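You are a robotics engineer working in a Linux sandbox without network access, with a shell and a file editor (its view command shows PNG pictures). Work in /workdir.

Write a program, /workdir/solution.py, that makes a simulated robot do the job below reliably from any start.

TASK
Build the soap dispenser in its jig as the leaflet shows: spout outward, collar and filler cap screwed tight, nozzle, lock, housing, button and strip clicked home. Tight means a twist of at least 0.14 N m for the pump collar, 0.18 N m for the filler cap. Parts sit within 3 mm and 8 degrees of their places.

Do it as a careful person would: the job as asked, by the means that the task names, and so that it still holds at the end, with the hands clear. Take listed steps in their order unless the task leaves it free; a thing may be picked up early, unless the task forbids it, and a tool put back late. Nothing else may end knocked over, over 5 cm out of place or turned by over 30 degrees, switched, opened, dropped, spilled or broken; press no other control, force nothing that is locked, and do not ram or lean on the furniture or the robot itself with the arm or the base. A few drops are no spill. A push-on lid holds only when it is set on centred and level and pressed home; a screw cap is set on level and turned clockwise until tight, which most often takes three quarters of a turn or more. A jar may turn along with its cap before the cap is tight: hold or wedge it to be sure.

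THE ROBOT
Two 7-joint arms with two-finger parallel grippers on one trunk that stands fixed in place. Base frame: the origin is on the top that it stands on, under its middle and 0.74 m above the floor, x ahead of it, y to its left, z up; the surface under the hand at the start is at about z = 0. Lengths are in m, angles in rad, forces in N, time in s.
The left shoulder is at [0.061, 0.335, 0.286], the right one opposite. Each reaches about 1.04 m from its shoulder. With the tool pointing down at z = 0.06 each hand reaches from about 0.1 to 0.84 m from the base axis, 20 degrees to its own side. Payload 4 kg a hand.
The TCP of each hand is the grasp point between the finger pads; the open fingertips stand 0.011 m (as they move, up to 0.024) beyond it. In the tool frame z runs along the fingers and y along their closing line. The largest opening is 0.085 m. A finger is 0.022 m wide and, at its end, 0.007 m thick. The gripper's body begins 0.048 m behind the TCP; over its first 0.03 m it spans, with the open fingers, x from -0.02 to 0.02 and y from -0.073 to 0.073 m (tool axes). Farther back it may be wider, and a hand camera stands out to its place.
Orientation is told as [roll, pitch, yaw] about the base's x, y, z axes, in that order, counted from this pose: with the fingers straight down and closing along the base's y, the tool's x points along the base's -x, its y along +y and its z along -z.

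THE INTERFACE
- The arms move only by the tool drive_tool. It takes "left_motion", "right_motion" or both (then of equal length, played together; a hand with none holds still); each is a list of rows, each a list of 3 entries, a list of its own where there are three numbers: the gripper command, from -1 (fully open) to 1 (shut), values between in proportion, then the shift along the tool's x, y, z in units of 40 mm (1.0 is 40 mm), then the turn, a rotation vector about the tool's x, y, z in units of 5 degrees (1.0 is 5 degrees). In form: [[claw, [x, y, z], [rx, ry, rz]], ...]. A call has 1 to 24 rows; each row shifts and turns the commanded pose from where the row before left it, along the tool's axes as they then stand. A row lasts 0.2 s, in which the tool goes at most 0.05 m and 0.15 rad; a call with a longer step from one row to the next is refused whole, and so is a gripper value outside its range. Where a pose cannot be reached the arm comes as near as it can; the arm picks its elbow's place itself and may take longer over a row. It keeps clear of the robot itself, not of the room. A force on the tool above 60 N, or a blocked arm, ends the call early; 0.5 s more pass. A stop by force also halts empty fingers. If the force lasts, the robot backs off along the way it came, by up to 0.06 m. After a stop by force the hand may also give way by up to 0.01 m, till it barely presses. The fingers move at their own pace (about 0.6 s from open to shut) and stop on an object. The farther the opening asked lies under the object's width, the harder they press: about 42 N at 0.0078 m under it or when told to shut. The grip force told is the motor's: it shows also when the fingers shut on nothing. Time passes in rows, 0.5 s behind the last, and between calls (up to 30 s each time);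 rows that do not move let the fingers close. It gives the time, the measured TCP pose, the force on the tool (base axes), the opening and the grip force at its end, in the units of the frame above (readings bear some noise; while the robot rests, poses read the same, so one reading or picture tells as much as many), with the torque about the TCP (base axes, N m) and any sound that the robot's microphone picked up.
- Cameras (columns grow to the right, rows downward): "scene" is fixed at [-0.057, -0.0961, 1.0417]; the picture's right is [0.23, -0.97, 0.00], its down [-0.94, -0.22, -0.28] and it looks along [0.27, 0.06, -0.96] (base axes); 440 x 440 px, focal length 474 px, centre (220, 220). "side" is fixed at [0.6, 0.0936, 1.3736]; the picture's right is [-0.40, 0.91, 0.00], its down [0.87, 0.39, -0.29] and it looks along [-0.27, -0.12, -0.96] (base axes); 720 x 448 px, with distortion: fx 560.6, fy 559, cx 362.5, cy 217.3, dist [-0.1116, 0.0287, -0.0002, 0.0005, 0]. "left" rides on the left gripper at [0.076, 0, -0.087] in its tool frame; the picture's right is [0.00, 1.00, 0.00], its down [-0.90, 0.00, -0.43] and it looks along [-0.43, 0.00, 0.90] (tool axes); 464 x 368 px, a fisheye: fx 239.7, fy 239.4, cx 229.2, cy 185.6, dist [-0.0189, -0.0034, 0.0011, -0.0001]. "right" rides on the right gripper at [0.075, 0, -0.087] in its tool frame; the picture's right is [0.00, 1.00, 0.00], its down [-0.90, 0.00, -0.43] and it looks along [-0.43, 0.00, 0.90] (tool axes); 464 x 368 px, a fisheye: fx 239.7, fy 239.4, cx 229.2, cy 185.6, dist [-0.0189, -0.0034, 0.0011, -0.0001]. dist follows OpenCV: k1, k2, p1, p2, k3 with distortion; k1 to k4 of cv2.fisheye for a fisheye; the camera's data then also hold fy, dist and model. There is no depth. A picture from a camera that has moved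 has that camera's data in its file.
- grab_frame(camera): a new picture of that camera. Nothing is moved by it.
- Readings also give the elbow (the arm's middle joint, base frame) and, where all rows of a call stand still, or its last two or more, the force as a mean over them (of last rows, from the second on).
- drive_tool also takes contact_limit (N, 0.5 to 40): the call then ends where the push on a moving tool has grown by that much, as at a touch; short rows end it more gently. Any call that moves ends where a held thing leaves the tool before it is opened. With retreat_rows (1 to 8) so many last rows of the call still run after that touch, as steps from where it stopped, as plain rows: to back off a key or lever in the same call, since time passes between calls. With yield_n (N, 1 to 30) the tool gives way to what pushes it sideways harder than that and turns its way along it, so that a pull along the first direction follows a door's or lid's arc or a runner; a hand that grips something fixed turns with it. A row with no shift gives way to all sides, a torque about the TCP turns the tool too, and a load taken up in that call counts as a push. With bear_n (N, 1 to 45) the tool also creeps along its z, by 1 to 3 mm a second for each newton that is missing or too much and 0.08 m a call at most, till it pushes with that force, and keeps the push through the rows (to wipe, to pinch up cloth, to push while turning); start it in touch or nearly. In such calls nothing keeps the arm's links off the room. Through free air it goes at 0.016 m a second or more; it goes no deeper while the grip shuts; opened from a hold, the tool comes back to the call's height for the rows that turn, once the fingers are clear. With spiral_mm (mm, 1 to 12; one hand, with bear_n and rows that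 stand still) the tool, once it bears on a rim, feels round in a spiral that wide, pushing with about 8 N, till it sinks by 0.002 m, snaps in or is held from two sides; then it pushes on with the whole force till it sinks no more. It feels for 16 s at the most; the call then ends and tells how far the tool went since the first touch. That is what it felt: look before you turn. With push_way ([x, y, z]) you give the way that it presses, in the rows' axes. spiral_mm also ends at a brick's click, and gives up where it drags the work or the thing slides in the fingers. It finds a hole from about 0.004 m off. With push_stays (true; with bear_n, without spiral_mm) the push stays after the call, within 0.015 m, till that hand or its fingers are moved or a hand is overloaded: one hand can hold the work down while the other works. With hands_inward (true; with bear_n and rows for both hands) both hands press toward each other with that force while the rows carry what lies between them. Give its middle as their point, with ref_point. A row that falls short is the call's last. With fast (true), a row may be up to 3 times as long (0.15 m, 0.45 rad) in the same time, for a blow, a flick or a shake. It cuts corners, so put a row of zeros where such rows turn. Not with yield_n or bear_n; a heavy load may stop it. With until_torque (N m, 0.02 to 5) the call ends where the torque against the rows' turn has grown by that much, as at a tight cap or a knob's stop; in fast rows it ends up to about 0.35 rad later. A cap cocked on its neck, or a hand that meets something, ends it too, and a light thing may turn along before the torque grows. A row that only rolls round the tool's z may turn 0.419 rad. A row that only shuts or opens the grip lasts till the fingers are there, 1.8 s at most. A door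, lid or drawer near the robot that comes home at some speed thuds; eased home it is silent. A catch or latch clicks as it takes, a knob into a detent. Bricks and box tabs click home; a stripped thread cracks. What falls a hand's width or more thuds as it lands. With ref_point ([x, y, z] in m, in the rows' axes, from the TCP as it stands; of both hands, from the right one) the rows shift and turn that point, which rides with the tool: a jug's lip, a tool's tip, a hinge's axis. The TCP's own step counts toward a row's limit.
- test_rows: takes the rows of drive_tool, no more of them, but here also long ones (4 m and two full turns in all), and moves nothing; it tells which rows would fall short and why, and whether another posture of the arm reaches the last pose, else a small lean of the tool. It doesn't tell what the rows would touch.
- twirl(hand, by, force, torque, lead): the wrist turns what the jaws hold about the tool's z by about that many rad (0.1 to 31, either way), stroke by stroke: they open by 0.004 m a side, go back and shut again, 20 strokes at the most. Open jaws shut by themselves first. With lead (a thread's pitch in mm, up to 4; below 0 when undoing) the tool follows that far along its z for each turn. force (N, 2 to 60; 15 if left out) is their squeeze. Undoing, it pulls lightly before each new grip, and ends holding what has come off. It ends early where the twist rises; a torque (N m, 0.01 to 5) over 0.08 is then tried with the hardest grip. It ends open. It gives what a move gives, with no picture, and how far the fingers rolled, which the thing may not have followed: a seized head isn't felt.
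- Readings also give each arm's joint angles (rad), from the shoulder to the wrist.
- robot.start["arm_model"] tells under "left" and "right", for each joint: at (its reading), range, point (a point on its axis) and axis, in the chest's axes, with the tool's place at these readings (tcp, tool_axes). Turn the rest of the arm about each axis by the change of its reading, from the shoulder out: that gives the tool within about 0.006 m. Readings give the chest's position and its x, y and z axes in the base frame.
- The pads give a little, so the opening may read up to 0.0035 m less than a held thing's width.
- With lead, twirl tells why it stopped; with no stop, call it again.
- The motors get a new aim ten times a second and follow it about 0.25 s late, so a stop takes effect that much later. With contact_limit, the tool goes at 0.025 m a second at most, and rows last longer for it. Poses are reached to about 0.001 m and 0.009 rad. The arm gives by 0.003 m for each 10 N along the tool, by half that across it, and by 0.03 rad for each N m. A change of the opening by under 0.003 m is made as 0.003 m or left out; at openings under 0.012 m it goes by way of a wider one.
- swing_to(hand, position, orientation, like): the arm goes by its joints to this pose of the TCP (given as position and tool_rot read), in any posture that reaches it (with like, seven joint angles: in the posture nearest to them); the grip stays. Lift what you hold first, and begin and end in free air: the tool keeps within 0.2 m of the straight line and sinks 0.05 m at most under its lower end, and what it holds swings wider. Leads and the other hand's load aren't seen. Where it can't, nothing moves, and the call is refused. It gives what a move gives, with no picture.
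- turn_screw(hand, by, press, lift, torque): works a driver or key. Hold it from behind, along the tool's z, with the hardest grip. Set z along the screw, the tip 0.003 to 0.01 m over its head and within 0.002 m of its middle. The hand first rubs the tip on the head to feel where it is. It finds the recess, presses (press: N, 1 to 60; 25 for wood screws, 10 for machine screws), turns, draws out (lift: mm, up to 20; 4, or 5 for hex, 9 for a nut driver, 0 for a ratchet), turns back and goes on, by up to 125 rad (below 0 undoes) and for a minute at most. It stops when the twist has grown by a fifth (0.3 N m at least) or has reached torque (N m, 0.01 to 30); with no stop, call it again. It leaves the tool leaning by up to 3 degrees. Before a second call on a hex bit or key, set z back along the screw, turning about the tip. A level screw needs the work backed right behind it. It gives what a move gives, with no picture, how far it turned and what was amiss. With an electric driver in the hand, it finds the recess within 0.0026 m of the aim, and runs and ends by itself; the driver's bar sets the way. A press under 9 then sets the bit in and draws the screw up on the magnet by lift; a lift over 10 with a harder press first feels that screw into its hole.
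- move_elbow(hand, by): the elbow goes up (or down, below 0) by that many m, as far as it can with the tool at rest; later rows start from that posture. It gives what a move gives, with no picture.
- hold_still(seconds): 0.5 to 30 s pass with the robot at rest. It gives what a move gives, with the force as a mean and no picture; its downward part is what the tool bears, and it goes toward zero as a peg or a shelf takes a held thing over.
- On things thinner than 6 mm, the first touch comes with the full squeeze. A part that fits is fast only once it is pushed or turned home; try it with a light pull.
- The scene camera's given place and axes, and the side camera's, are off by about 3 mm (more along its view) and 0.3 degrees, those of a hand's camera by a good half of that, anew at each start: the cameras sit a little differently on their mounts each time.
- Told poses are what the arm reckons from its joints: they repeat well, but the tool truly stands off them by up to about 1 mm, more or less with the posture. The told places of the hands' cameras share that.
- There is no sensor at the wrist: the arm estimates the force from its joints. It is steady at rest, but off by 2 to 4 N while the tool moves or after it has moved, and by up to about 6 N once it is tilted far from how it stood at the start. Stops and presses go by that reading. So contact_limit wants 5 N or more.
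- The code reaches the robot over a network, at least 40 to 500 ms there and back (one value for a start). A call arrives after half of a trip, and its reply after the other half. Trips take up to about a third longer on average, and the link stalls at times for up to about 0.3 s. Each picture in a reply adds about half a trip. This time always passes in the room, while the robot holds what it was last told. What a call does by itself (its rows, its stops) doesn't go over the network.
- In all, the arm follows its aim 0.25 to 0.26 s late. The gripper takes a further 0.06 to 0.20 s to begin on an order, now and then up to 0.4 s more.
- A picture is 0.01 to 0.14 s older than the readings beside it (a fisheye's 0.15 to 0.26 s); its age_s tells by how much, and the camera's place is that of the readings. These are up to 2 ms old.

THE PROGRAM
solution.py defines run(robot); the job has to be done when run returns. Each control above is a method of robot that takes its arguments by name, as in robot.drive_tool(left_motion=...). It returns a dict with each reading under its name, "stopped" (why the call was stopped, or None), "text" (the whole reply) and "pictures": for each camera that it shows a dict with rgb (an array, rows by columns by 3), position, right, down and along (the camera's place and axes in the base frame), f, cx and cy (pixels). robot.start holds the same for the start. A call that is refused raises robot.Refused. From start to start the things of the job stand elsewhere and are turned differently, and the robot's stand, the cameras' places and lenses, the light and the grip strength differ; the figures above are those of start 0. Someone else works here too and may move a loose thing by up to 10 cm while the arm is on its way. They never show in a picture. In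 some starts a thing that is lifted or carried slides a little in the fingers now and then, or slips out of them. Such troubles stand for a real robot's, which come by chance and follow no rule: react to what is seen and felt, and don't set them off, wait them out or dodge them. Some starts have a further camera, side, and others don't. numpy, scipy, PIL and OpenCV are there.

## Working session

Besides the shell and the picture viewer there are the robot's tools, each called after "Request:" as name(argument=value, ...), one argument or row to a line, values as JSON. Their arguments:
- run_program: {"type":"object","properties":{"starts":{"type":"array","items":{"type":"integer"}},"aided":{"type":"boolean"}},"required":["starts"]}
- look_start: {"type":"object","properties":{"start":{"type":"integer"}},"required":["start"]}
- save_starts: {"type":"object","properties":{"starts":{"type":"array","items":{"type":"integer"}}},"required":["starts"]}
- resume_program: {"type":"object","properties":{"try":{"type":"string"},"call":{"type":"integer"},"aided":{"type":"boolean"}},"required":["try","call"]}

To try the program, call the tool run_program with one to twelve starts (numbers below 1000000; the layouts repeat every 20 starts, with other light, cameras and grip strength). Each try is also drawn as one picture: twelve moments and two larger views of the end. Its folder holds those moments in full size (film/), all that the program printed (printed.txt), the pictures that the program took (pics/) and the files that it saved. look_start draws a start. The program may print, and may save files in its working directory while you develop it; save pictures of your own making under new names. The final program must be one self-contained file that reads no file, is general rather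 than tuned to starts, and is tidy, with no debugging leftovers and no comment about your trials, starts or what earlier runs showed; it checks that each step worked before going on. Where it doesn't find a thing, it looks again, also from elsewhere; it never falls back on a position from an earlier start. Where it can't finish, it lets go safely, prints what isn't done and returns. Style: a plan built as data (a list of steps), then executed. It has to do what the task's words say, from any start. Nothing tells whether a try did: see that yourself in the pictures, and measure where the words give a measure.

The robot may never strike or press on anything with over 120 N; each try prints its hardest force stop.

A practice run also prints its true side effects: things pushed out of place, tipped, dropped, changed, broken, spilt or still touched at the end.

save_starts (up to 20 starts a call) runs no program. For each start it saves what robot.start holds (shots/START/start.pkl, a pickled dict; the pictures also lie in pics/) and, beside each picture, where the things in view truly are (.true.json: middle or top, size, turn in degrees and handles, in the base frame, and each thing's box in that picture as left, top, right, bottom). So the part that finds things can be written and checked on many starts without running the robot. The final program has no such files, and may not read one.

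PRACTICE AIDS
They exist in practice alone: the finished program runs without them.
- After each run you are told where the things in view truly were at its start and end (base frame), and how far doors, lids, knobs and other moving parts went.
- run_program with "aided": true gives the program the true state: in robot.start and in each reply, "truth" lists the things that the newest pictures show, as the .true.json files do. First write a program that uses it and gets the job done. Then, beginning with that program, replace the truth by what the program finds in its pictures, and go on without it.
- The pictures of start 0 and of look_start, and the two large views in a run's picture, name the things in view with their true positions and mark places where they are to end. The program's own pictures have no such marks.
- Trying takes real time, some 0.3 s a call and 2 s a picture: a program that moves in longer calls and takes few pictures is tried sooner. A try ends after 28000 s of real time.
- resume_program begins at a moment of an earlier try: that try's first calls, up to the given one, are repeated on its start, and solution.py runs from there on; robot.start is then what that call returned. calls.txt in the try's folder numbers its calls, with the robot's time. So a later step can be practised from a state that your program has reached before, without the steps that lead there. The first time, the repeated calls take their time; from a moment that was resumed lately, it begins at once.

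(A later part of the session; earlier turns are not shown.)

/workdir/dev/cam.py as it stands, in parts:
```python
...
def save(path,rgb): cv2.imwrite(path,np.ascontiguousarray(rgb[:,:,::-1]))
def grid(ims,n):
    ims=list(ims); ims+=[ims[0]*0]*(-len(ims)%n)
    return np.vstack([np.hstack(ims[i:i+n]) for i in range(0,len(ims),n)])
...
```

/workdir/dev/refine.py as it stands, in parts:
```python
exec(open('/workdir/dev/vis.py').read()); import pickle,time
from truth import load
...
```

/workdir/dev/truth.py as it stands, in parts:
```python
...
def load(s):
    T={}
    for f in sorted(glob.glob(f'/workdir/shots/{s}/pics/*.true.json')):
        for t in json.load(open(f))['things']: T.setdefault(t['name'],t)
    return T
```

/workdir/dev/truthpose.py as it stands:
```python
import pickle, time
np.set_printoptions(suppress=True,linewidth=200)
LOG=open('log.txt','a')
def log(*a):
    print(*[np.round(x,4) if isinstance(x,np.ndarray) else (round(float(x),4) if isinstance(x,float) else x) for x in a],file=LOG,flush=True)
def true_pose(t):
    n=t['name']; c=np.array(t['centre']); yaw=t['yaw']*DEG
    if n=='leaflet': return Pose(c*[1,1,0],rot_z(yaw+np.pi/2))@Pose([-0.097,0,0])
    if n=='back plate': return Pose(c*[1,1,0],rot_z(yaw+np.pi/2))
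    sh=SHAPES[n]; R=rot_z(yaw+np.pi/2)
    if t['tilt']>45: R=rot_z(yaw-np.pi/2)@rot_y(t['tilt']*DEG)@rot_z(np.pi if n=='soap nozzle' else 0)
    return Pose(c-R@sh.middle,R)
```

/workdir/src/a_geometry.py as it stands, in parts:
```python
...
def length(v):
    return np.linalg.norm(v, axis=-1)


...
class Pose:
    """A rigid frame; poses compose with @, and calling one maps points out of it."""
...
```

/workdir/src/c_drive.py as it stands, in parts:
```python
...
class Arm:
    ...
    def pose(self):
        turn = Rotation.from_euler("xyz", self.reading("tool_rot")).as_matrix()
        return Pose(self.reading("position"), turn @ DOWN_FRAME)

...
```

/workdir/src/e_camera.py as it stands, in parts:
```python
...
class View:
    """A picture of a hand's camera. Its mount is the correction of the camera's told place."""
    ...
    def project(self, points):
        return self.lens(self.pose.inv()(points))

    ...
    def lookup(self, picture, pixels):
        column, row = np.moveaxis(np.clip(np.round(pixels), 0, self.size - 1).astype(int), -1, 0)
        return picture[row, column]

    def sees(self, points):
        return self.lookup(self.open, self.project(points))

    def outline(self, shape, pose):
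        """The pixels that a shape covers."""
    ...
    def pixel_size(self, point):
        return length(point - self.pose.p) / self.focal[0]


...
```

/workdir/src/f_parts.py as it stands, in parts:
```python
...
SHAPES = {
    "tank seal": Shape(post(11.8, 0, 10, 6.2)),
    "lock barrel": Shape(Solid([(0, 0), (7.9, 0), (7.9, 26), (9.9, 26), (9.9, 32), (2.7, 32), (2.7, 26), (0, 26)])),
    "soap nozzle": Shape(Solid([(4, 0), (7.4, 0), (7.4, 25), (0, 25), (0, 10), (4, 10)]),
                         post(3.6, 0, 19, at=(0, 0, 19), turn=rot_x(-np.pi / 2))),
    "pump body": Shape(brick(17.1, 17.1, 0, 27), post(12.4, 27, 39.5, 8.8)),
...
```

```bash
cd /workdir; ls runs | tail -4; for r in runs/01[89]* runs/02*; do echo $r; ls -l --time-style=full-iso $r/pics | sed -n '2p;$p' | awk '{print $7,$9}'; grep -v "^travel" $r/log.txt; done; cat runs/018*/log.txt
```

```text
018_start102
018_start105
018_start110
018_start113
runs/018_start102
00:00:00.000000000 000_left.json
00:00:00.000000000 119_right.png
no look pump collar
runs/018_start105
00:00:00.000000000 000_left.json
00:00:00.000000000 131_right.png
no look pump collar
no look pump housing
no look filler sieve
runs/018_start110
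00:00:00.000000000 000_left.json
00:00:00.000000000 121_right.png
runs/018_start113
00:00:00.000000000 000_left.json
00:00:00.000000000 117_right.png
no look push button
runs/02*
travel right 13 [ 0.45 -0.3   0.3 ] dq [ 0.65  0.05  0.84  0.02 -0.2   0.03  0.23] elbow [-0.008  0.065 -0.005]
travel right 8 [ 0.19 -0.3   0.3 ] dq [-0.11 -0.   -0.06  0.   -0.02 -0.    0.07] elbow [-0.004  0.02  -0.   ]
travel right 9 [ 0.19 -0.06  0.3 ] dq [-0.76  0.03 -0.76 -0.02  0.02  0.   -0.01] elbow [ 0.012  0.004 -0.   ]
travel right 8 [ 0.45 -0.06  0.3 ] dq [-0.38  0.07 -0.61 -0.02  0.27  0.03 -0.22] elbow [ 0.052 -0.052 -0.013]
travel right 13 [ 0.36  -0.38   0.485] dq [-0.81  0.03 -0.84 -0.02  0.03 -0.   -0.01] elbow [ 0.007 -0.013 -0.   ]
travel left 13 [0.45 0.38 0.3 ] dq [ 0.03  0.    0.04 -0.   -0.01  0.    0.01] elbow [ 0.002 -0.002 -0.   ]
travel left 8 [0.19 0.38 0.3 ] dq [ 0.17 -0.01  0.1   0.    0.04  0.   -0.08] elbow [-0.011  0.026 -0.001]
travel left 8 [0.19 0.16 0.3 ] dq [-0.98 -0.08 -0.7  -0.02 -0.19  0.03  0.35] elbow [-0.065 -0.077 -0.008]
travel left 8 [0.45 0.16 0.3 ] dq [ 0.13 -0.    0.19  0.   -0.06  0.01  0.06] elbow [-0.008 -0.014  0.   ]
travel left 26 [ 0.366 -0.02   0.11 ] dq [-0.35  0.08 -0.55 -0.02  0.44  0.07 -0.38] elbow [ 0.075  0.052 -0.019]
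travel left 13 [ 0.366 -0.02   0.11 ] dq [-0.1   0.01 -0.15 -0.01  0.11  0.01 -0.09] elbow [ 0.02   0.014 -0.002]
travel left 13 [ 0.366 -0.02   0.11 ] dq [ 0.16  0.01  0.26  0.   -0.2   0.02  0.18] elbow [-0.03  -0.025 -0.002]
travel left 13 [ 0.366 -0.02   0.11 ] dq [ 0.42  0.07  0.66  0.02 -0.5   0.09  0.46] elbow [-0.079 -0.07  -0.017]
travel left 8 [0.132  0.1034 0.11  ] dq [ 0.63  0.04  0.77  0.02 -0.35  0.03  0.43] elbow [-0.06  -0.013 -0.003]
travel left 3 [0.176  0.1124 0.11  ] dq [ 0.61  0.04  0.76  0.02 -0.37  0.04  0.45] elbow [-0.059 -0.026 -0.004]
travel left 6 [0.332  0.1474 0.11  ] dq [ 0.53  0.05  0.7   0.02 -0.44  0.06  0.48] elbow [-0.05  -0.071 -0.009]
travel left 6 [0.512  0.1994 0.11  ] dq [ 0.41  0.07  0.65  0.01 -0.5   0.09  0.44] elbow [-0.028 -0.101 -0.017]
no look pump collar
travel left 5 [0.373  0.2784 0.11  ] dq [ 0.53  0.05  0.69  0.02 -0.43  0.05  0.47] elbow [-0.017 -0.079 -0.007]
travel left 21 [0.36  0.38  0.485] dq [ 0.49 -0.02  0.49  0.01  0.01 -0.   -0.  ] elbow [-0.007  0.001 -0.   ]
travel right 15 [ 0.366 -0.02   0.11 ] dq [-0.48  0.13 -0.73 -0.02  0.57  0.11 -0.51] elbow [ 0.097 -0.075 -0.031]
travel right 13 [ 0.366 -0.02   0.11 ] dq [-0.23  0.03 -0.34 -0.01  0.25  0.02 -0.23] elbow [ 0.042 -0.033 -0.007]
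travel right 13 [ 0.366 -0.02   0.11 ] dq [ 0.04  0.    0.06  0.   -0.05  0.    0.05] elbow [-0.006  0.006 -0.   ]
travel right 13 [ 0.366 -0.02   0.11 ] dq [ 0.32  0.03  0.46  0.01 -0.34  0.04  0.32] elbow [-0.051  0.049 -0.006]
travel right 7 [ 0.368  -0.2274  0.11  ] dq [ 0.36  0.02  0.47  0.02 -0.3   0.02  0.32] elbow [-0.02   0.052 -0.003]
travel right 4 [ 0.402  -0.1494  0.11  ] dq [ 0.33  0.02  0.46  0.01 -0.31  0.03  0.32] elbow [-0.031  0.056 -0.005]
travel right 8 [ 0.173 -0.137  0.11 ] dq [ 0.53  0.02  0.64  0.02 -0.26  0.01  0.33] elbow [-0.041  0.018 -0.001]
travel right 3 [ 0.237 -0.095  0.11 ] dq [ 0.49  0.04  0.63  0.01 -0.36  0.05  0.42] elbow [-0.055  0.039 -0.005]
travel right 7 [ 0.47  -0.031  0.11 ] dq [ 0.34  0.05  0.56  0.01 -0.44  0.07  0.37] elbow [-0.054  0.074 -0.013]
travel right 9 [0.211 0.09  0.11 ] dq [ 0.38  0.05  0.57  0.01 -0.43  0.06  0.41] elbow [-0.084  0.03  -0.012]
travel right 8 [0.477 0.081 0.11 ] dq [ 0.27  0.05  0.56  0.   -0.46  0.08  0.32] elbow [-0.059  0.063 -0.016]
travel right 50 [0.094 0.099 0.11 ] dq [-0.23  0.21 -0.45 -0.02  0.38  0.19 -0.33] elbow [ 0.091  0.018 -0.058]
travel right 27 [ 0.36  -0.38   0.485] dq [-0.35  0.   -0.35 -0.    0.   -0.01  0.  ] elbow [ 0.002 -0.002 -0.   ]
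travel right 13 [ 0.45 -0.3   0.3 ] dq [ 0.33  0.01  0.42  0.01 -0.09  0.01  0.1 ] elbow [-0.005  0.03  -0.001]
travel right 8 [ 0.19 -0.3   0.3 ] dq [ 0.32 -0.02  0.17  0.01  0.08  0.01 -0.19] elbow [ 0.015 -0.056 -0.004]
travel right 9 [ 0.19 -0.06  0.3 ] dq [-0.36  0.01 -0.35 -0.01  0.    0.    0.  ] elbow [ 0.003  0.002 -0.   ]
travel right 8 [ 0.45 -0.06  0.3 ] dq [-0.09  0.   -0.14 -0.    0.06 -0.   -0.05] elbow [ 0.009 -0.012 -0.001]
travel right 13 [ 0.36  -0.38   0.485] dq [-0.09 -0.   -0.08  0.   -0.   -0.    0.01] elbow [-0. -0.  0.]
travel left 13 [0.45 0.38 0.3 ] dq [-0.05  0.   -0.06 -0.    0.01  0.   -0.01] elbow [ 0.001  0.005 -0.   ]
travel left 8 [0.19 0.38 0.3 ] dq [ 0.07 -0.    0.05  0.    0.02  0.   -0.03] elbow [-0.005  0.011 -0.001]
travel left 8 [0.19 0.16 0.3 ] dq [-1.12 -0.11 -0.77 -0.02 -0.23  0.05  0.43] elbow [-0.078 -0.097 -0.013]
travel left 8 [0.45 0.16 0.3 ] dq [ 0.17 -0.    0.22  0.01 -0.06  0.    0.07] elbow [-0.01  -0.018  0.   ]
travel left 26 [0.266 0.03  0.11 ] dq [-0.41  0.07 -0.55 -0.02  0.4   0.05 -0.4 ] elbow [ 0.071  0.037 -0.013]
travel left 13 [0.266 0.03  0.11 ] dq [-0.12  0.01 -0.14 -0.    0.09  0.   -0.09] elbow [ 0.018  0.01  -0.001]
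travel left 13 [0.266 0.03  0.11 ] dq [ 0.2   0.    0.28  0.01 -0.19  0.01  0.2 ] elbow [-0.031 -0.018 -0.   ]
travel left 13 [0.266 0.03  0.11 ] dq [ 0.51  0.06  0.69  0.02 -0.46  0.07  0.48] elbow [-0.08  -0.052 -0.011]
travel left 5 [ 0.171 -0.009  0.11 ] dq [ 0.6   0.09  0.82  0.02 -0.54  0.1   0.57] elbow [-0.109 -0.035 -0.017]
no look pump collar
travel left 41 [0.1666 0.098  0.11  ] dq [-0.97  0.53 -1.47 -0.03  0.99  0.47 -1.17] elbow [ 0.248  0.042 -0.109]
travel left 3 [0.2236 0.122  0.11  ] dq [ 0.01 -0.    0.02 -0.   -0.02  0.    0.03] elbow [-0.001 -0.001  0.   ]
no look pump housing
travel left 49 [0.4256 0.276  0.11  ] dq [ 0.89  0.53  1.53  0.03 -1.03  0.6   1.09] elbow [ 0.002 -0.27  -0.141]
travel left 3 [0.4296 0.336  0.11  ] dq [ 0.04  0.    0.06 -0.   -0.04  0.01  0.04] elbow [-0.    -0.007 -0.   ]
travel left 5 [0.2856 0.358  0.11  ] dq [ 0.07 -0.    0.09  0.01 -0.04 -0.    0.06] elbow [-0.001 -0.006  0.   ]
travel left 33 [0.36  0.38  0.485] dq [-0.12  0.   -0.12 -0.   -0.   -0.    0.01] elbow [ 0.001  0.001 -0.   ]
travel right 16 [0.266 0.03  0.11 ] dq [-0.41  0.08 -0.58 -0.01  0.44  0.06 -0.41] elbow [ 0.085 -0.038 -0.018]
travel right 13 [0.266 0.03  0.11 ] dq [-0.15  0.01 -0.2  -0.01  0.14  0.01 -0.13] elbow [ 0.028 -0.013 -0.003]
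travel right 13 [0.266 0.03  0.11 ] dq [ 0.15  0.    0.22  0.   -0.16  0.01  0.17] elbow [-0.027  0.014 -0.001]
travel right 13 [0.266 0.03  0.11 ] dq [ 0.44  0.05  0.64  0.02 -0.46  0.07  0.45] elbow [-0.085  0.046 -0.012]
travel right 9 [ 0.247  -0.2134  0.11  ] dq [ 0.85  0.08  1.04  0.03 -0.46  0.07  0.58] elbow [-0.047  0.068 -0.008]
no look filler sieve
travel right 45 [ 0.1556 -0.104   0.11  ] dq [-0.98  0.51 -1.46 -0.03  0.98  0.44 -1.15] elbow [ 0.241 -0.034 -0.098]
travel right 5 [ 0.131 -0.072  0.11 ] dq [ 0.11 -0.    0.14  0.   -0.07  0.    0.07] elbow [-0.012  0.002  0.   ]
travel right 4 [ 0.212 -0.052  0.11 ] dq [ 0.09 -0.    0.12  0.   -0.08  0.    0.09] elbow [-0.012  0.005  0.   ]
travel right 3 [ 0.225 -0.009  0.11 ] dq [ 0.11  0.    0.14  0.   -0.09  0.01  0.1 ] elbow [-0.016  0.007 -0.   ]
travel right 16 [ 0.36  -0.38   0.485] dq [ 0.68 -0.02  0.68  0.02  0.01 -0.    0.  ] elbow [-0.008 -0.003 -0.   ]
travel right 13 [ 0.45 -0.3   0.3 ] dq [ 0.18  0.    0.23  0.   -0.05  0.01  0.06] elbow [-0.002  0.016 -0.   ]
travel right 8 [ 0.19 -0.3   0.3 ] dq [ 0.13 -0.01  0.07  0.    0.03 -0.   -0.07] elbow [ 0.005 -0.023 -0.001]
travel right 9 [ 0.19 -0.06  0.3 ] dq [-0.53  0.02 -0.52 -0.01  0.01 -0.    0.  ] elbow [ 0.006  0.004 -0.   ]
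travel right 8 [ 0.45 -0.06  0.3 ] dq [-0.23  0.03 -0.36 -0.01  0.15  0.01 -0.12] elbow [ 0.028 -0.03  -0.005]
travel right 13 [ 0.36  -0.38   0.485] dq [-0.32  0.01 -0.32 -0.    0.   -0.    0.  ] elbow [ 0.002 -0.002 -0.   ]
travel left 13 [0.45 0.38 0.3 ] dq [ 0.36  0.01  0.46  0.01 -0.1   0.01  0.12] elbow [ 0.002 -0.033 -0.001]
travel left 8 [0.19 0.38 0.3 ] dq [ 0.6  -0.05  0.32  0.01  0.14  0.02 -0.34] elbow [-0.024  0.104 -0.008]
travel left 8 [0.19 0.16 0.3 ] dq [-0.52 -0.01 -0.39 -0.01 -0.09  0.01  0.17] elbow [-0.032 -0.034 -0.001]
travel left 8 [0.45 0.16 0.3 ] dq [-0.18  0.01 -0.24 -0.01  0.07  0.   -0.07] elbow [ 0.012  0.02  -0.002]
travel left 26 [0.416 0.03  0.11 ] dq [-0.54  0.2  -0.9  -0.02  0.73  0.19 -0.63] elbow [ 0.117  0.104 -0.054]
travel left 13 [0.416 0.03  0.11 ] dq [ 0.22  0.01  0.34  0.01 -0.26  0.02  0.24] elbow [-0.034 -0.04  -0.003]
travel left 13 [0.416 0.03  0.11 ] dq [ 0.47  0.09  0.74  0.02 -0.56  0.12  0.51] elbow [-0.076 -0.094 -0.023]
travel left 13 [0.416 0.03  0.11 ] dq [ 0.65  0.24  1.1   0.03 -0.84  0.28  0.74] elbow [-0.112 -0.152 -0.065]
travel left 4 [ 0.491  -0.0186  0.11  ] dq [ 0.01  0.    0.01 -0.01 -0.01  0.01  0.  ] elbow [-0.    -0.002 -0.001]
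travel left 8 [0.254  0.0884 0.11  ] dq [-0.01 -0.   -0.02  0.    0.02 -0.   -0.03] elbow [0.001 0.002 0.   ]
travel left 5 [0.197 0.129 0.11 ] dq [ 0.09 -0.    0.11  0.01 -0.05 -0.01  0.06] elbow [-0.008 -0.003  0.   ]
travel left 7 [0.396 0.184 0.11 ] dq [ 0.12 -0.    0.16  0.   -0.1   0.    0.11] elbow [-0.01  -0.018  0.   ]
travel left 4 [0.49  0.205 0.11 ] dq [ 0.11  0.    0.16  0.   -0.12  0.01  0.12] elbow [-0.008 -0.024 -0.   ]
travel left 6 [0.318 0.263 0.11 ] dq [ 0.15  0.    0.19  0.01 -0.1   0.    0.12] elbow [-0.005 -0.016 -0.   ]
travel left 6 [0.491 0.281 0.11 ] dq [ 0.11  0.    0.17  0.   -0.12  0.01  0.12] elbow [-0.004 -0.024 -0.   ]
travel left 3 [0.435 0.338 0.11 ] dq [ 0.12 -0.    0.17  0.01 -0.12 -0.    0.13] elbow [-0.002 -0.022  0.   ]
travel left 25 [0.36  0.38  0.485] dq [-0.2   0.   -0.19  0.    0.   -0.01  0.01] elbow [ 0.001  0.001 -0.   ]
travel right 16 [0.416 0.03  0.11 ] dq [-0.42  0.13 -0.72 -0.02  0.59  0.12 -0.47] elbow [ 0.098 -0.076 -0.037]
travel right 13 [0.416 0.03  0.11 ] dq [-0.21  0.03 -0.35 -0.01  0.28  0.03 -0.22] elbow [ 0.045 -0.037 -0.009]
travel right 13 [0.416 0.03  0.11 ] dq [ 0.02 -0.    0.04  0.01 -0.04 -0.    0.04] elbow [-0.004  0.003  0.   ]
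travel right 13 [0.416 0.03  0.11 ] dq [ 0.26  0.02  0.43  0.02 -0.34  0.03  0.29] elbow [-0.051  0.047 -0.005]
travel right 8 [ 0.428  -0.2294  0.11  ] dq [ 0.32  0.02  0.44  0.02 -0.3   0.02  0.3 ] elbow [-0.018  0.057 -0.003]
travel right 6 [ 0.31   -0.1194  0.11  ] dq [ 0.34  0.01  0.44  0.01 -0.26  0.02  0.28] elbow [-0.036  0.038 -0.002]
travel right 6 [ 0.495  -0.0514  0.11  ] dq [ 0.24  0.02  0.4   0.01 -0.32  0.04  0.26] elbow [-0.036  0.055 -0.006]
travel right 7 [0.315  0.0506 0.11  ] dq [ 0.27  0.02  0.41  0.02 -0.3   0.03  0.28] elbow [-0.055  0.033 -0.004]
travel right 5 [0.157  0.0636 0.11  ] dq [ 0.3   0.02  0.41  0.01 -0.29  0.02  0.28] elbow [-0.059  0.012 -0.004]
travel right 4 [0.244  0.0736 0.11  ] dq [ 0.29  0.02  0.43  0.01 -0.32  0.03  0.3 ] elbow [-0.06   0.025 -0.005]
travel right 21 [ 0.36  -0.38   0.485] dq [ 0.32 -0.01  0.32  0.01  0.   -0.    0.01] elbow [-0.005 -0.    -0.   ]
travel right 13 [ 0.45 -0.3   0.3 ] dq [-0.14  0.01 -0.17 -0.01  0.04  0.   -0.04] elbow [ 0.004 -0.013 -0.001]
travel right 8 [ 0.19 -0.3   0.3 ] dq [-0.29 -0.01 -0.14  0.   -0.06  0.    0.17] elbow [-0.007  0.05  -0.001]
travel right 9 [ 0.19 -0.06  0.3 ] dq [-0.95  0.04 -0.96 -0.02  0.03 -0.   -0.02] elbow [ 0.016  0.002 -0.   ]
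travel right 8 [ 0.45 -0.06  0.3 ] dq [-0.26  0.03 -0.42 -0.01  0.18  0.01 -0.15] elbow [ 0.032 -0.034 -0.006]
travel right 13 [ 0.36  -0.38   0.485] dq [-0.48  0.02 -0.49 -0.01  0.01 -0.   -0.01] elbow [ 0.005 -0.005 -0.   ]
travel left 13 [0.45 0.38 0.3 ] dq [-0.16  0.01 -0.19 -0.01  0.04  0.   -0.04] elbow [ 0.001  0.015 -0.001]
travel left 8 [0.19 0.38 0.3 ] dq [-0.08 -0.   -0.04  0.   -0.02 -0.    0.05] elbow [ 0.005 -0.013 -0.   ]
travel left 8 [0.19 0.16 0.3 ] dq [-1.31 -0.18 -0.86 -0.02 -0.29  0.09  0.55] elbow [-0.096 -0.131 -0.023]
travel left 8 [0.45 0.16 0.3 ] dq [ 0.13 -0.    0.19  0.01 -0.06 -0.    0.07] elbow [-0.008 -0.014  0.   ]
travel left 26 [0.416 0.08  0.11 ] dq [-0.35  0.07 -0.52 -0.02  0.4   0.06 -0.37] elbow [ 0.055  0.062 -0.015]
travel left 13 [0.416 0.08  0.11 ] dq [-0.08  0.01 -0.12 -0.01  0.09  0.01 -0.08] elbow [ 0.012  0.013 -0.002]
travel left 13 [0.416 0.08  0.11 ] dq [ 0.21  0.01  0.3   0.01 -0.21  0.01  0.2 ] elbow [-0.028 -0.036 -0.002]
travel left 13 [0.416 0.08  0.11 ] dq [ 0.47  0.07  0.7   0.02 -0.52  0.09  0.49] elbow [-0.064 -0.09  -0.017]
travel left 7 [0.227  0.0114 0.11  ] dq [ 0.54  0.07  0.73  0.03 -0.48  0.07  0.5 ] elbow [-0.09  -0.044 -0.012]
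travel left 3 [0.265  0.0784 0.11  ] dq [ 0.55  0.06  0.73  0.03 -0.46  0.06  0.51] elbow [-0.071 -0.053 -0.009]
travel left 3 [0.204  0.1034 0.11  ] dq [ 0.61  0.04  0.76  0.03 -0.4   0.04  0.47] elbow [-0.065 -0.035 -0.005]
travel left 4 [0.102  0.1034 0.11  ] dq [ 0.68  0.04  0.81  0.03 -0.35  0.03  0.42] elbow [-0.063 -0.005 -0.004]
travel left 12 [0.478  0.1104 0.11  ] dq [ 0.02  0.    0.03 -0.   -0.03  0.01  0.03] elbow [-0.001 -0.004 -0.001]
travel left 5 [0.353  0.2134 0.11  ] dq [ 0.02 -0.    0.04 -0.   -0.03  0.    0.04] elbow [-0.001 -0.003  0.   ]
no look push button
travel left 4 [0.294  0.3154 0.11  ] dq [ 0.05 -0.    0.07  0.   -0.04 -0.    0.06] elbow [-0.002 -0.004  0.   ]
travel left 21 [0.36  0.38  0.485] dq [-0.01 -0.   -0.    0.   -0.   -0.01  0.01] elbow [-0.001 -0.     0.   ]
travel right 17 [0.416 0.08  0.11 ] dq [-0.42  0.16 -0.8  -0.03  0.67  0.15 -0.48] elbow [ 0.111 -0.074 -0.048]
travel right 13 [0.416 0.08  0.11 ] dq [-0.24  0.05 -0.44 -0.01  0.36  0.04 -0.27] elbow [ 0.059 -0.042 -0.015]
travel right 13 [0.416 0.08  0.11 ] dq [-0.03  0.   -0.05 -0.    0.04 -0.   -0.03] elbow [ 0.007 -0.006 -0.   ]
travel right 13 [0.416 0.08  0.11 ] dq [ 0.19  0.01  0.33  0.01 -0.27  0.03  0.21] elbow [-0.041  0.034 -0.003]
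travel right 7 [ 0.534  -0.1294  0.11  ] dq [ 0.18  0.01  0.3   0.01 -0.24  0.02  0.2 ] elbow [-0.019  0.043 -0.002]
travel right 8 [ 0.301  -0.0434  0.11  ] dq [ 0.23  0.    0.31  0.01 -0.21  0.01  0.22] elbow [-0.034  0.024 -0.001]
travel right 5 [0.169 0.024 0.11 ] dq [ 0.53  0.07  0.73  0.02 -0.5   0.09  0.51] elbow [-0.098  0.029 -0.013]
travel right 11 [0.54  0.028 0.11 ] dq [ 0.31  0.06  0.65  0.02 -0.55  0.09  0.35] elbow [-0.059  0.081 -0.02 ]
travel right 8 [0.297 0.089 0.11 ] dq [ 0.42  0.07  0.67  0.02 -0.51  0.09  0.45] elbow [-0.095  0.055 -0.019]
travel right 3 [0.349 0.089 0.11 ] dq [ 0.4   0.07  0.68  0.02 -0.53  0.1   0.44] elbow [-0.092  0.064 -0.02 ]
travel right 25 [ 0.36  -0.38   0.485] dq [ 0.36 -0.01  0.37  0.01 -0.    0.    0.01] elbow [-0.004 -0.     0.   ]ls: cannot access 'runs/02*/pics': No such file or directory
grep: runs/02*/log.txt: No such file or directory
```

```bash
cd /workdir; ls runs/018_start105/film runs/018_start105; grep swing runs/018_start105/calls.txt | head -3 | cut -c1-250; sed -n 1,8p runs/018_start105/calls.txt | cut -c1-150
cat > dev/data.py <<'E'
exec(open('/workdir/dev/vis.py').read())
import pickle,time
_src=open('/workdir/dev/truthpose.py').read(); exec(_src[_src.index('def true_pose'):])
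def dataset(path,mounts=None):
    T,shots=pickle.load(open(path+'/data.pkl','rb')); V=[]
    for tag,h,p,R,w,tr,pic in shots:
        v=View(pic,Pose(p,R),w,(mounts or {}).get(h,Pose())); v.hand=h; v.tag=tag; v.name=path[-3:]+' '+tag; V.append(v)
    return T,V
def rgb(v): return v.image.astype(np.uint8)
E
cat > /tmp/s.py <<'E'
exec(open('/workdir/dev/data.py').read())
T,V=dataset('/workdir/runs/018_start105')
save('/workdir/pics/t.png',grid([rgb(v) for v in V[:8]],3))
E
python3 /tmp/s.py
```

```text
runs/018_start105:
calls.txt
data.pkl
film
film.png
log.txt
pics
printed.txt
solution.py

runs/018_start105/film:
00_0s.png
01_15s.png
02_27s.png
03_38s.png
04_52s.png
05_64s.png
06_88s.png
07_99s.png
08_115s.png
09_129s.png
10_151s.png
11_160s.png
3 8.4 s swing_to
4 11.6 s swing_to
27 38.2 s swing_to
1 1.4 s drive_tool
2 3.0 s drive_tool
3 8.4 s swing_to
4 11.6 s swing_to
5 11.7 s test_rows
6 14.8 s drive_tool
7 14.9 s grab_frame
8 15.1 s test_rows
```

View /workdir/pics/t.png

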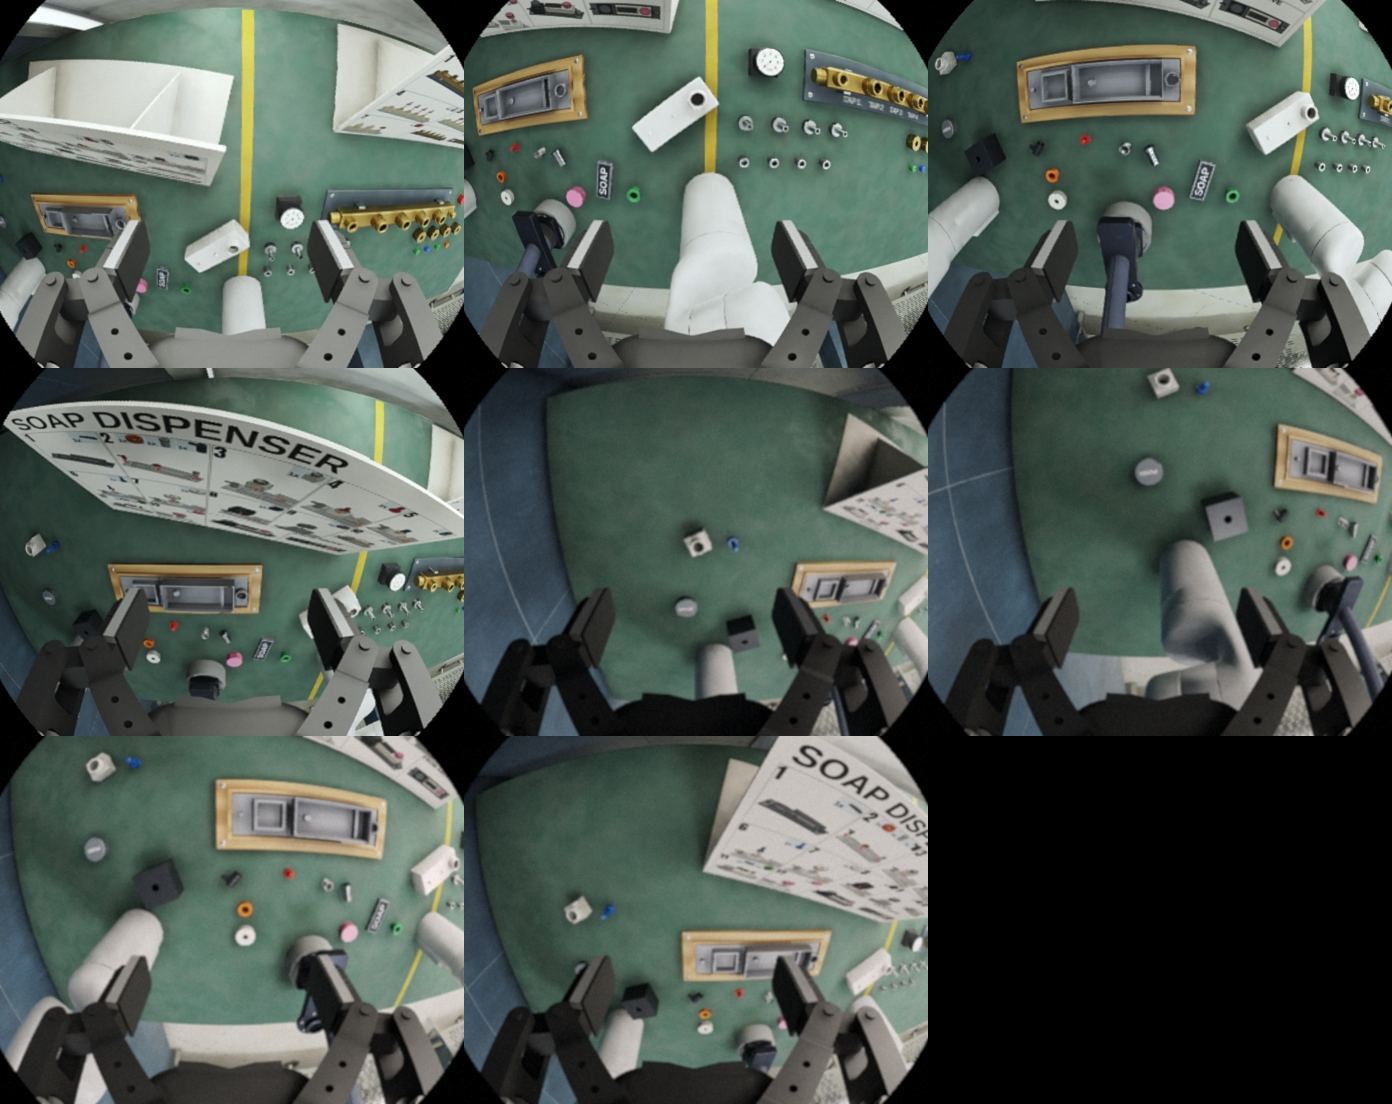

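```bash
cd /workdir && cat > /tmp/s.py <<'E'
exec(open('/workdir/dev/data.py').read())
rows=[]
for s in (105,110,113,102):
    T,V=dataset('/workdir/runs/018_start%d'%s); row=[]
    for n in SHAPES:
        vs=[v for v in V if v.tag==n]
        if not vs: row.append(np.zeros((190,190,3),np.uint8)); continue
        v=vs[0]; c=v.project(np.array(T[n]['centre'])); r=int(max(T[n]['size'])*0.7/v.pixel_size(np.array(T[n]['centre'])))+14
        row.append(cv2.resize(cv2.getRectSubPix(rgb(v),(2*r,2*r),tuple(map(float,c))),(190,190),interpolation=cv2.INTER_CUBIC))
    rows.append(row)
save('/workdir/pics/t.png',grid([im for k in (0,7) for row in rows for im in row[k:k+7]],7))
E
python3 /tmp/s.py
```

```text
(no output)
```

View /workdir/pics/t.png

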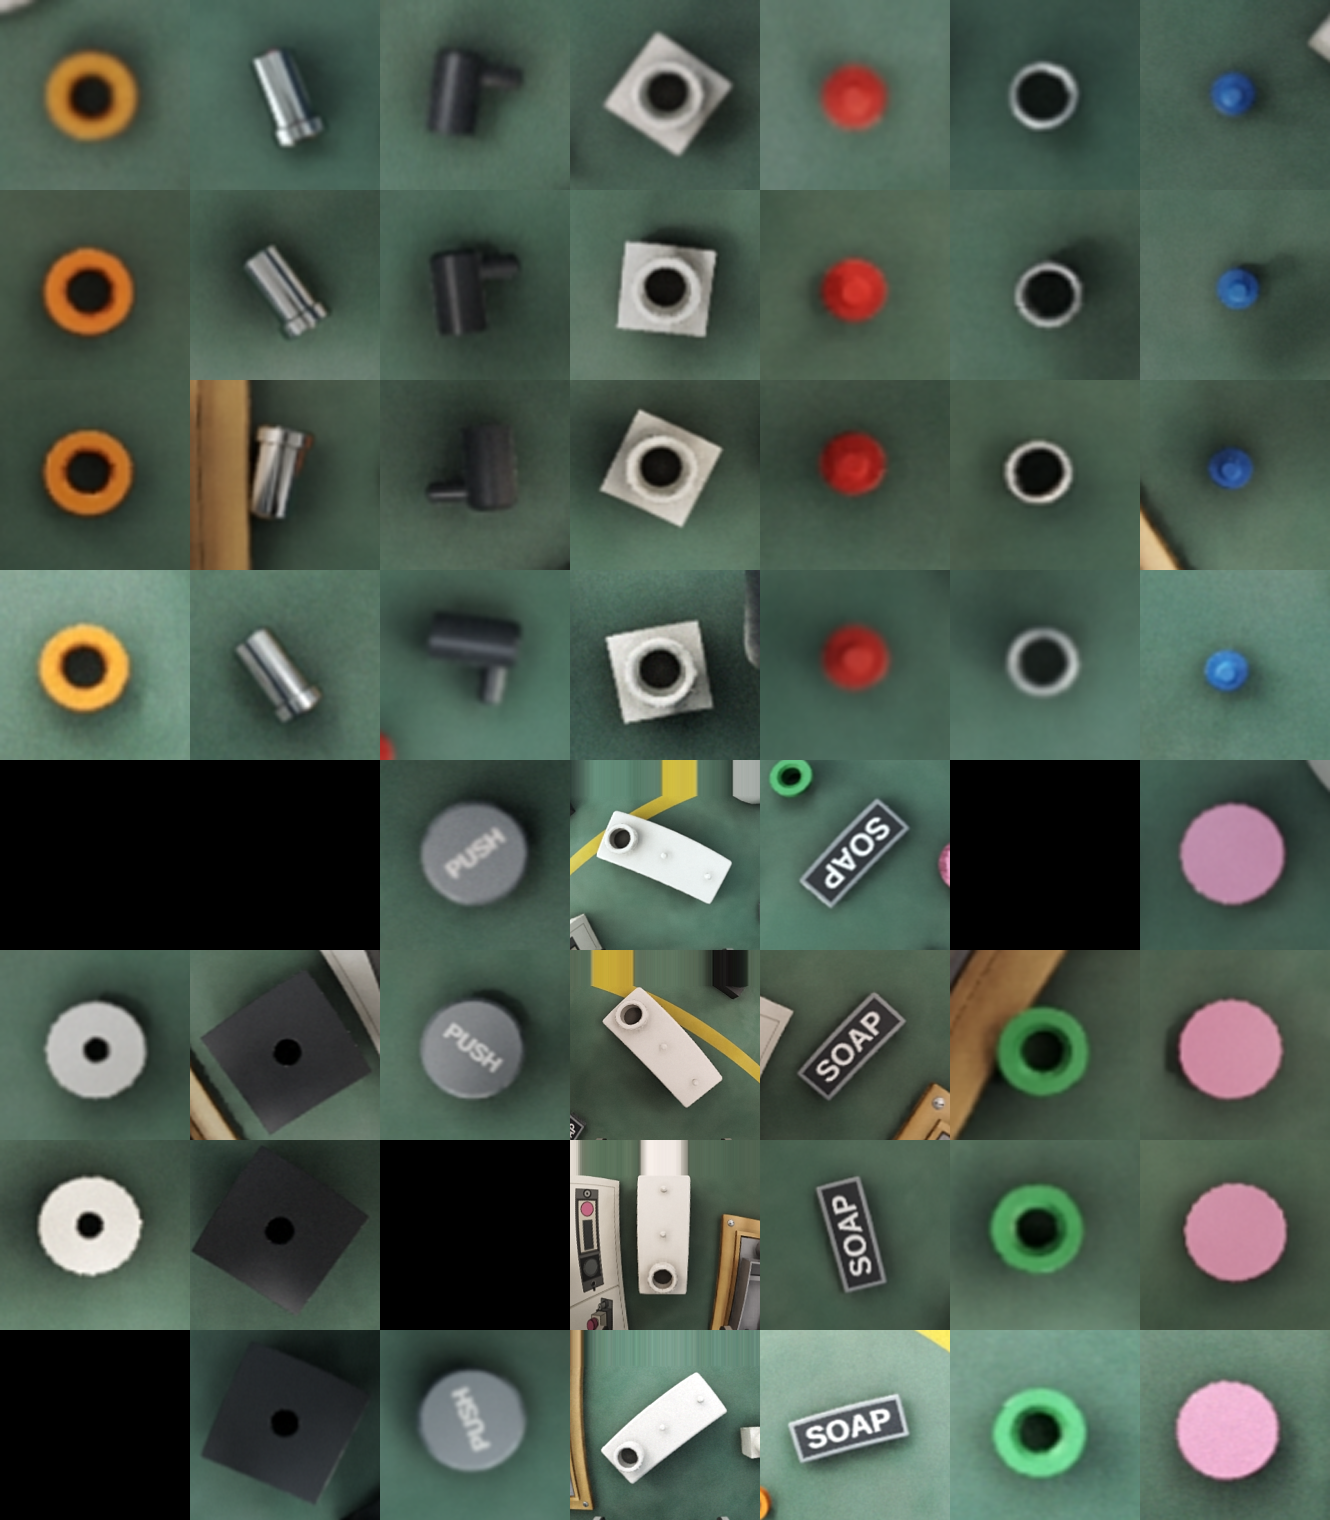

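```bash
cd /workdir && cat > /tmp/s.py <<'E'
exec(open('/workdir/dev/data.py').read())
def tones(v):
    im=cv2.GaussianBlur(v.image,(0,0),0.7); L=np.log(im+12)
    t=np.dstack([L[...,0]-L[...,1],L[...,2]-L[...,1],L.mean(2)])
    green=v.open&(t[...,0]<-0.1)&(t[...,1]<-0.03)
    mat=np.median(t[green],0)
    return t-mat,mat
S={}
for s in (105,110,113,102):
    T,V=dataset('/workdir/runs/018_start%d'%s)
    mats=[]
    for v in V:
        t,mat=tones(v); mats.append(mat)
        for n in SHAPES:
            P=true_pose(T[n]); c=P(SHAPES[n].middle); d=v.pose.p-c
            if length(d[:2])>0.7*d[2] or not v.sees(P(SHAPES[n].points)).all(): continue
            m=v.outline(SHAPES[n],P)>0
            S.setdefault(n,[]).append(np.median(t[m],0))
        if v.tag=='roll':
            P=true_pose(T['back plate'])
            px=v.project(P(np.c_[np.r_[[0.048]*20,[-0.048]*20],np.tile(np.linspace(-.1,.1,20),2),[0.01]*40])); ok=v.lookup(v.open,px)
            S.setdefault('wood',[]).append(np.median(v.lookup(t,px[ok]),0))
        if v.tag=='survey':
            P=true_pose(T['back plate'])
            px=v.project(P(np.c_[np.linspace(-.1,.1,20),[-0.355]*20,[0.0]*20])); ok=v.lookup(v.open,px)
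            if ok.sum()>15 and v.hand=='right': S.setdefault('line',[]).append(np.median(v.lookup(t,px[ok]),0))
    print(s,np.min(mats,0),np.max(mats,0))
for n,a in S.items():
    a=np.array(a); print('%-14s'%n,len(a),np.median(a,0),'sd',a.std(0),'min',a.min(0),'max',a.max(0))
ims=[]
for s,k in ((105,2),(113,6),(102,1)):
    T,V=dataset('/workdir/runs/018_start%d'%s); t,_=tones(V[k])
    ims+=[rgb(V[k]),np.clip(128+t[...,[0,0,0]]*300,0,255).astype(np.uint8),np.clip(128+t[...,[1,1,1]]*400,0,255).astype(np.uint8)]
save('/workdir/pics/t.png',grid(ims,3))
E
python3 /tmp/s.py
```

```text
105 [-0.28 -0.13  4.3 ] [-0.21 -0.11  4.78]
110 [-0.22 -0.18  4.34] [-0.16 -0.11  4.86]
113 [-0.23 -0.19  4.29] [-0.18 -0.14  4.82]
102 [-0.29 -0.13  4.51] [-0.22 -0.1   5.04]
line           9 [ 0.33 -0.68  0.24] sd [0.04 0.23 0.15] min [ 0.26 -0.78  0.22] max [0.38 0.03 0.62]
soap tank      11 [0.25 0.11 0.8 ] sd [0.02 0.01 0.1 ] min [0.23 0.1  0.68] max [0.27 0.13 0.97]
front strip    14 [0.2  0.15 0.07] sd [0.01 0.01 0.12] min [ 0.17  0.12 -0.07] max [0.22 0.17 0.33]
filler sieve   26 [-0.31 -0.24  0.06] sd [0.1  0.07 0.12] min [-0.45 -0.36 -0.25] max [-0.03 -0.09  0.18]
tank seal      25 [ 0.61 -0.55  0.05] sd [0.07 0.07 0.11] min [ 0.49 -0.69 -0.16] max [ 0.76 -0.39  0.29]
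lock barrel    35 [ 0.06  0.02 -0.07] sd [0.08 0.02 0.21] min [ 0.01 -0.02 -0.51] max [0.24 0.05 0.47]
soap nozzle    21 [ 0.15  0.11 -0.48] sd [0.03 0.03 0.2 ] min [ 0.1   0.08 -0.75] max [ 0.21  0.16 -0.02]
check valve    29 [ 1.13  0.01 -0.18] sd [0.2  0.01 0.11] min [ 0.82 -0.01 -0.48] max [ 1.47  0.02 -0.02]
pump spring    22 [0.2 0.1 0.1] sd [0.03 0.01 0.24] min [ 0.12  0.08 -0.52] max [0.23 0.12 0.52]
filler cap     17 [0.49 0.28 0.67] sd [0.07 0.05 0.12] min [0.32 0.15 0.39] max [0.62 0.32 0.8 ]
pump body      19 [0.24 0.08 0.41] sd [0.02 0.01 0.16] min [0.21 0.06 0.09] max [0.27 0.11 0.7 ]
blue piston    23 [-0.27  0.53 -0.16] sd [0.09 0.1  0.16] min [-0.41  0.32 -0.51] max [-0.    0.68  0.19]
pump housing   14 [ 0.2   0.16 -0.53] sd [0.02 0.02 0.31] min [ 0.15  0.09 -0.85] max [0.22 0.18 0.28]
push button    11 [0.21 0.14 0.31] sd [0.01 0.01 0.13] min [0.17 0.13 0.2 ] max [0.22 0.15 0.56]
pump collar    18 [0.23 0.11 0.69] sd [0.02 0.01 0.12] min [0.2  0.09 0.53] max [0.28 0.13 1.01]
wood           32 [ 0.37 -0.18  0.48] sd [0.05 0.06 0.11] min [ 0.25 -0.31  0.25] max [ 0.42 -0.09  0.7 ]
```

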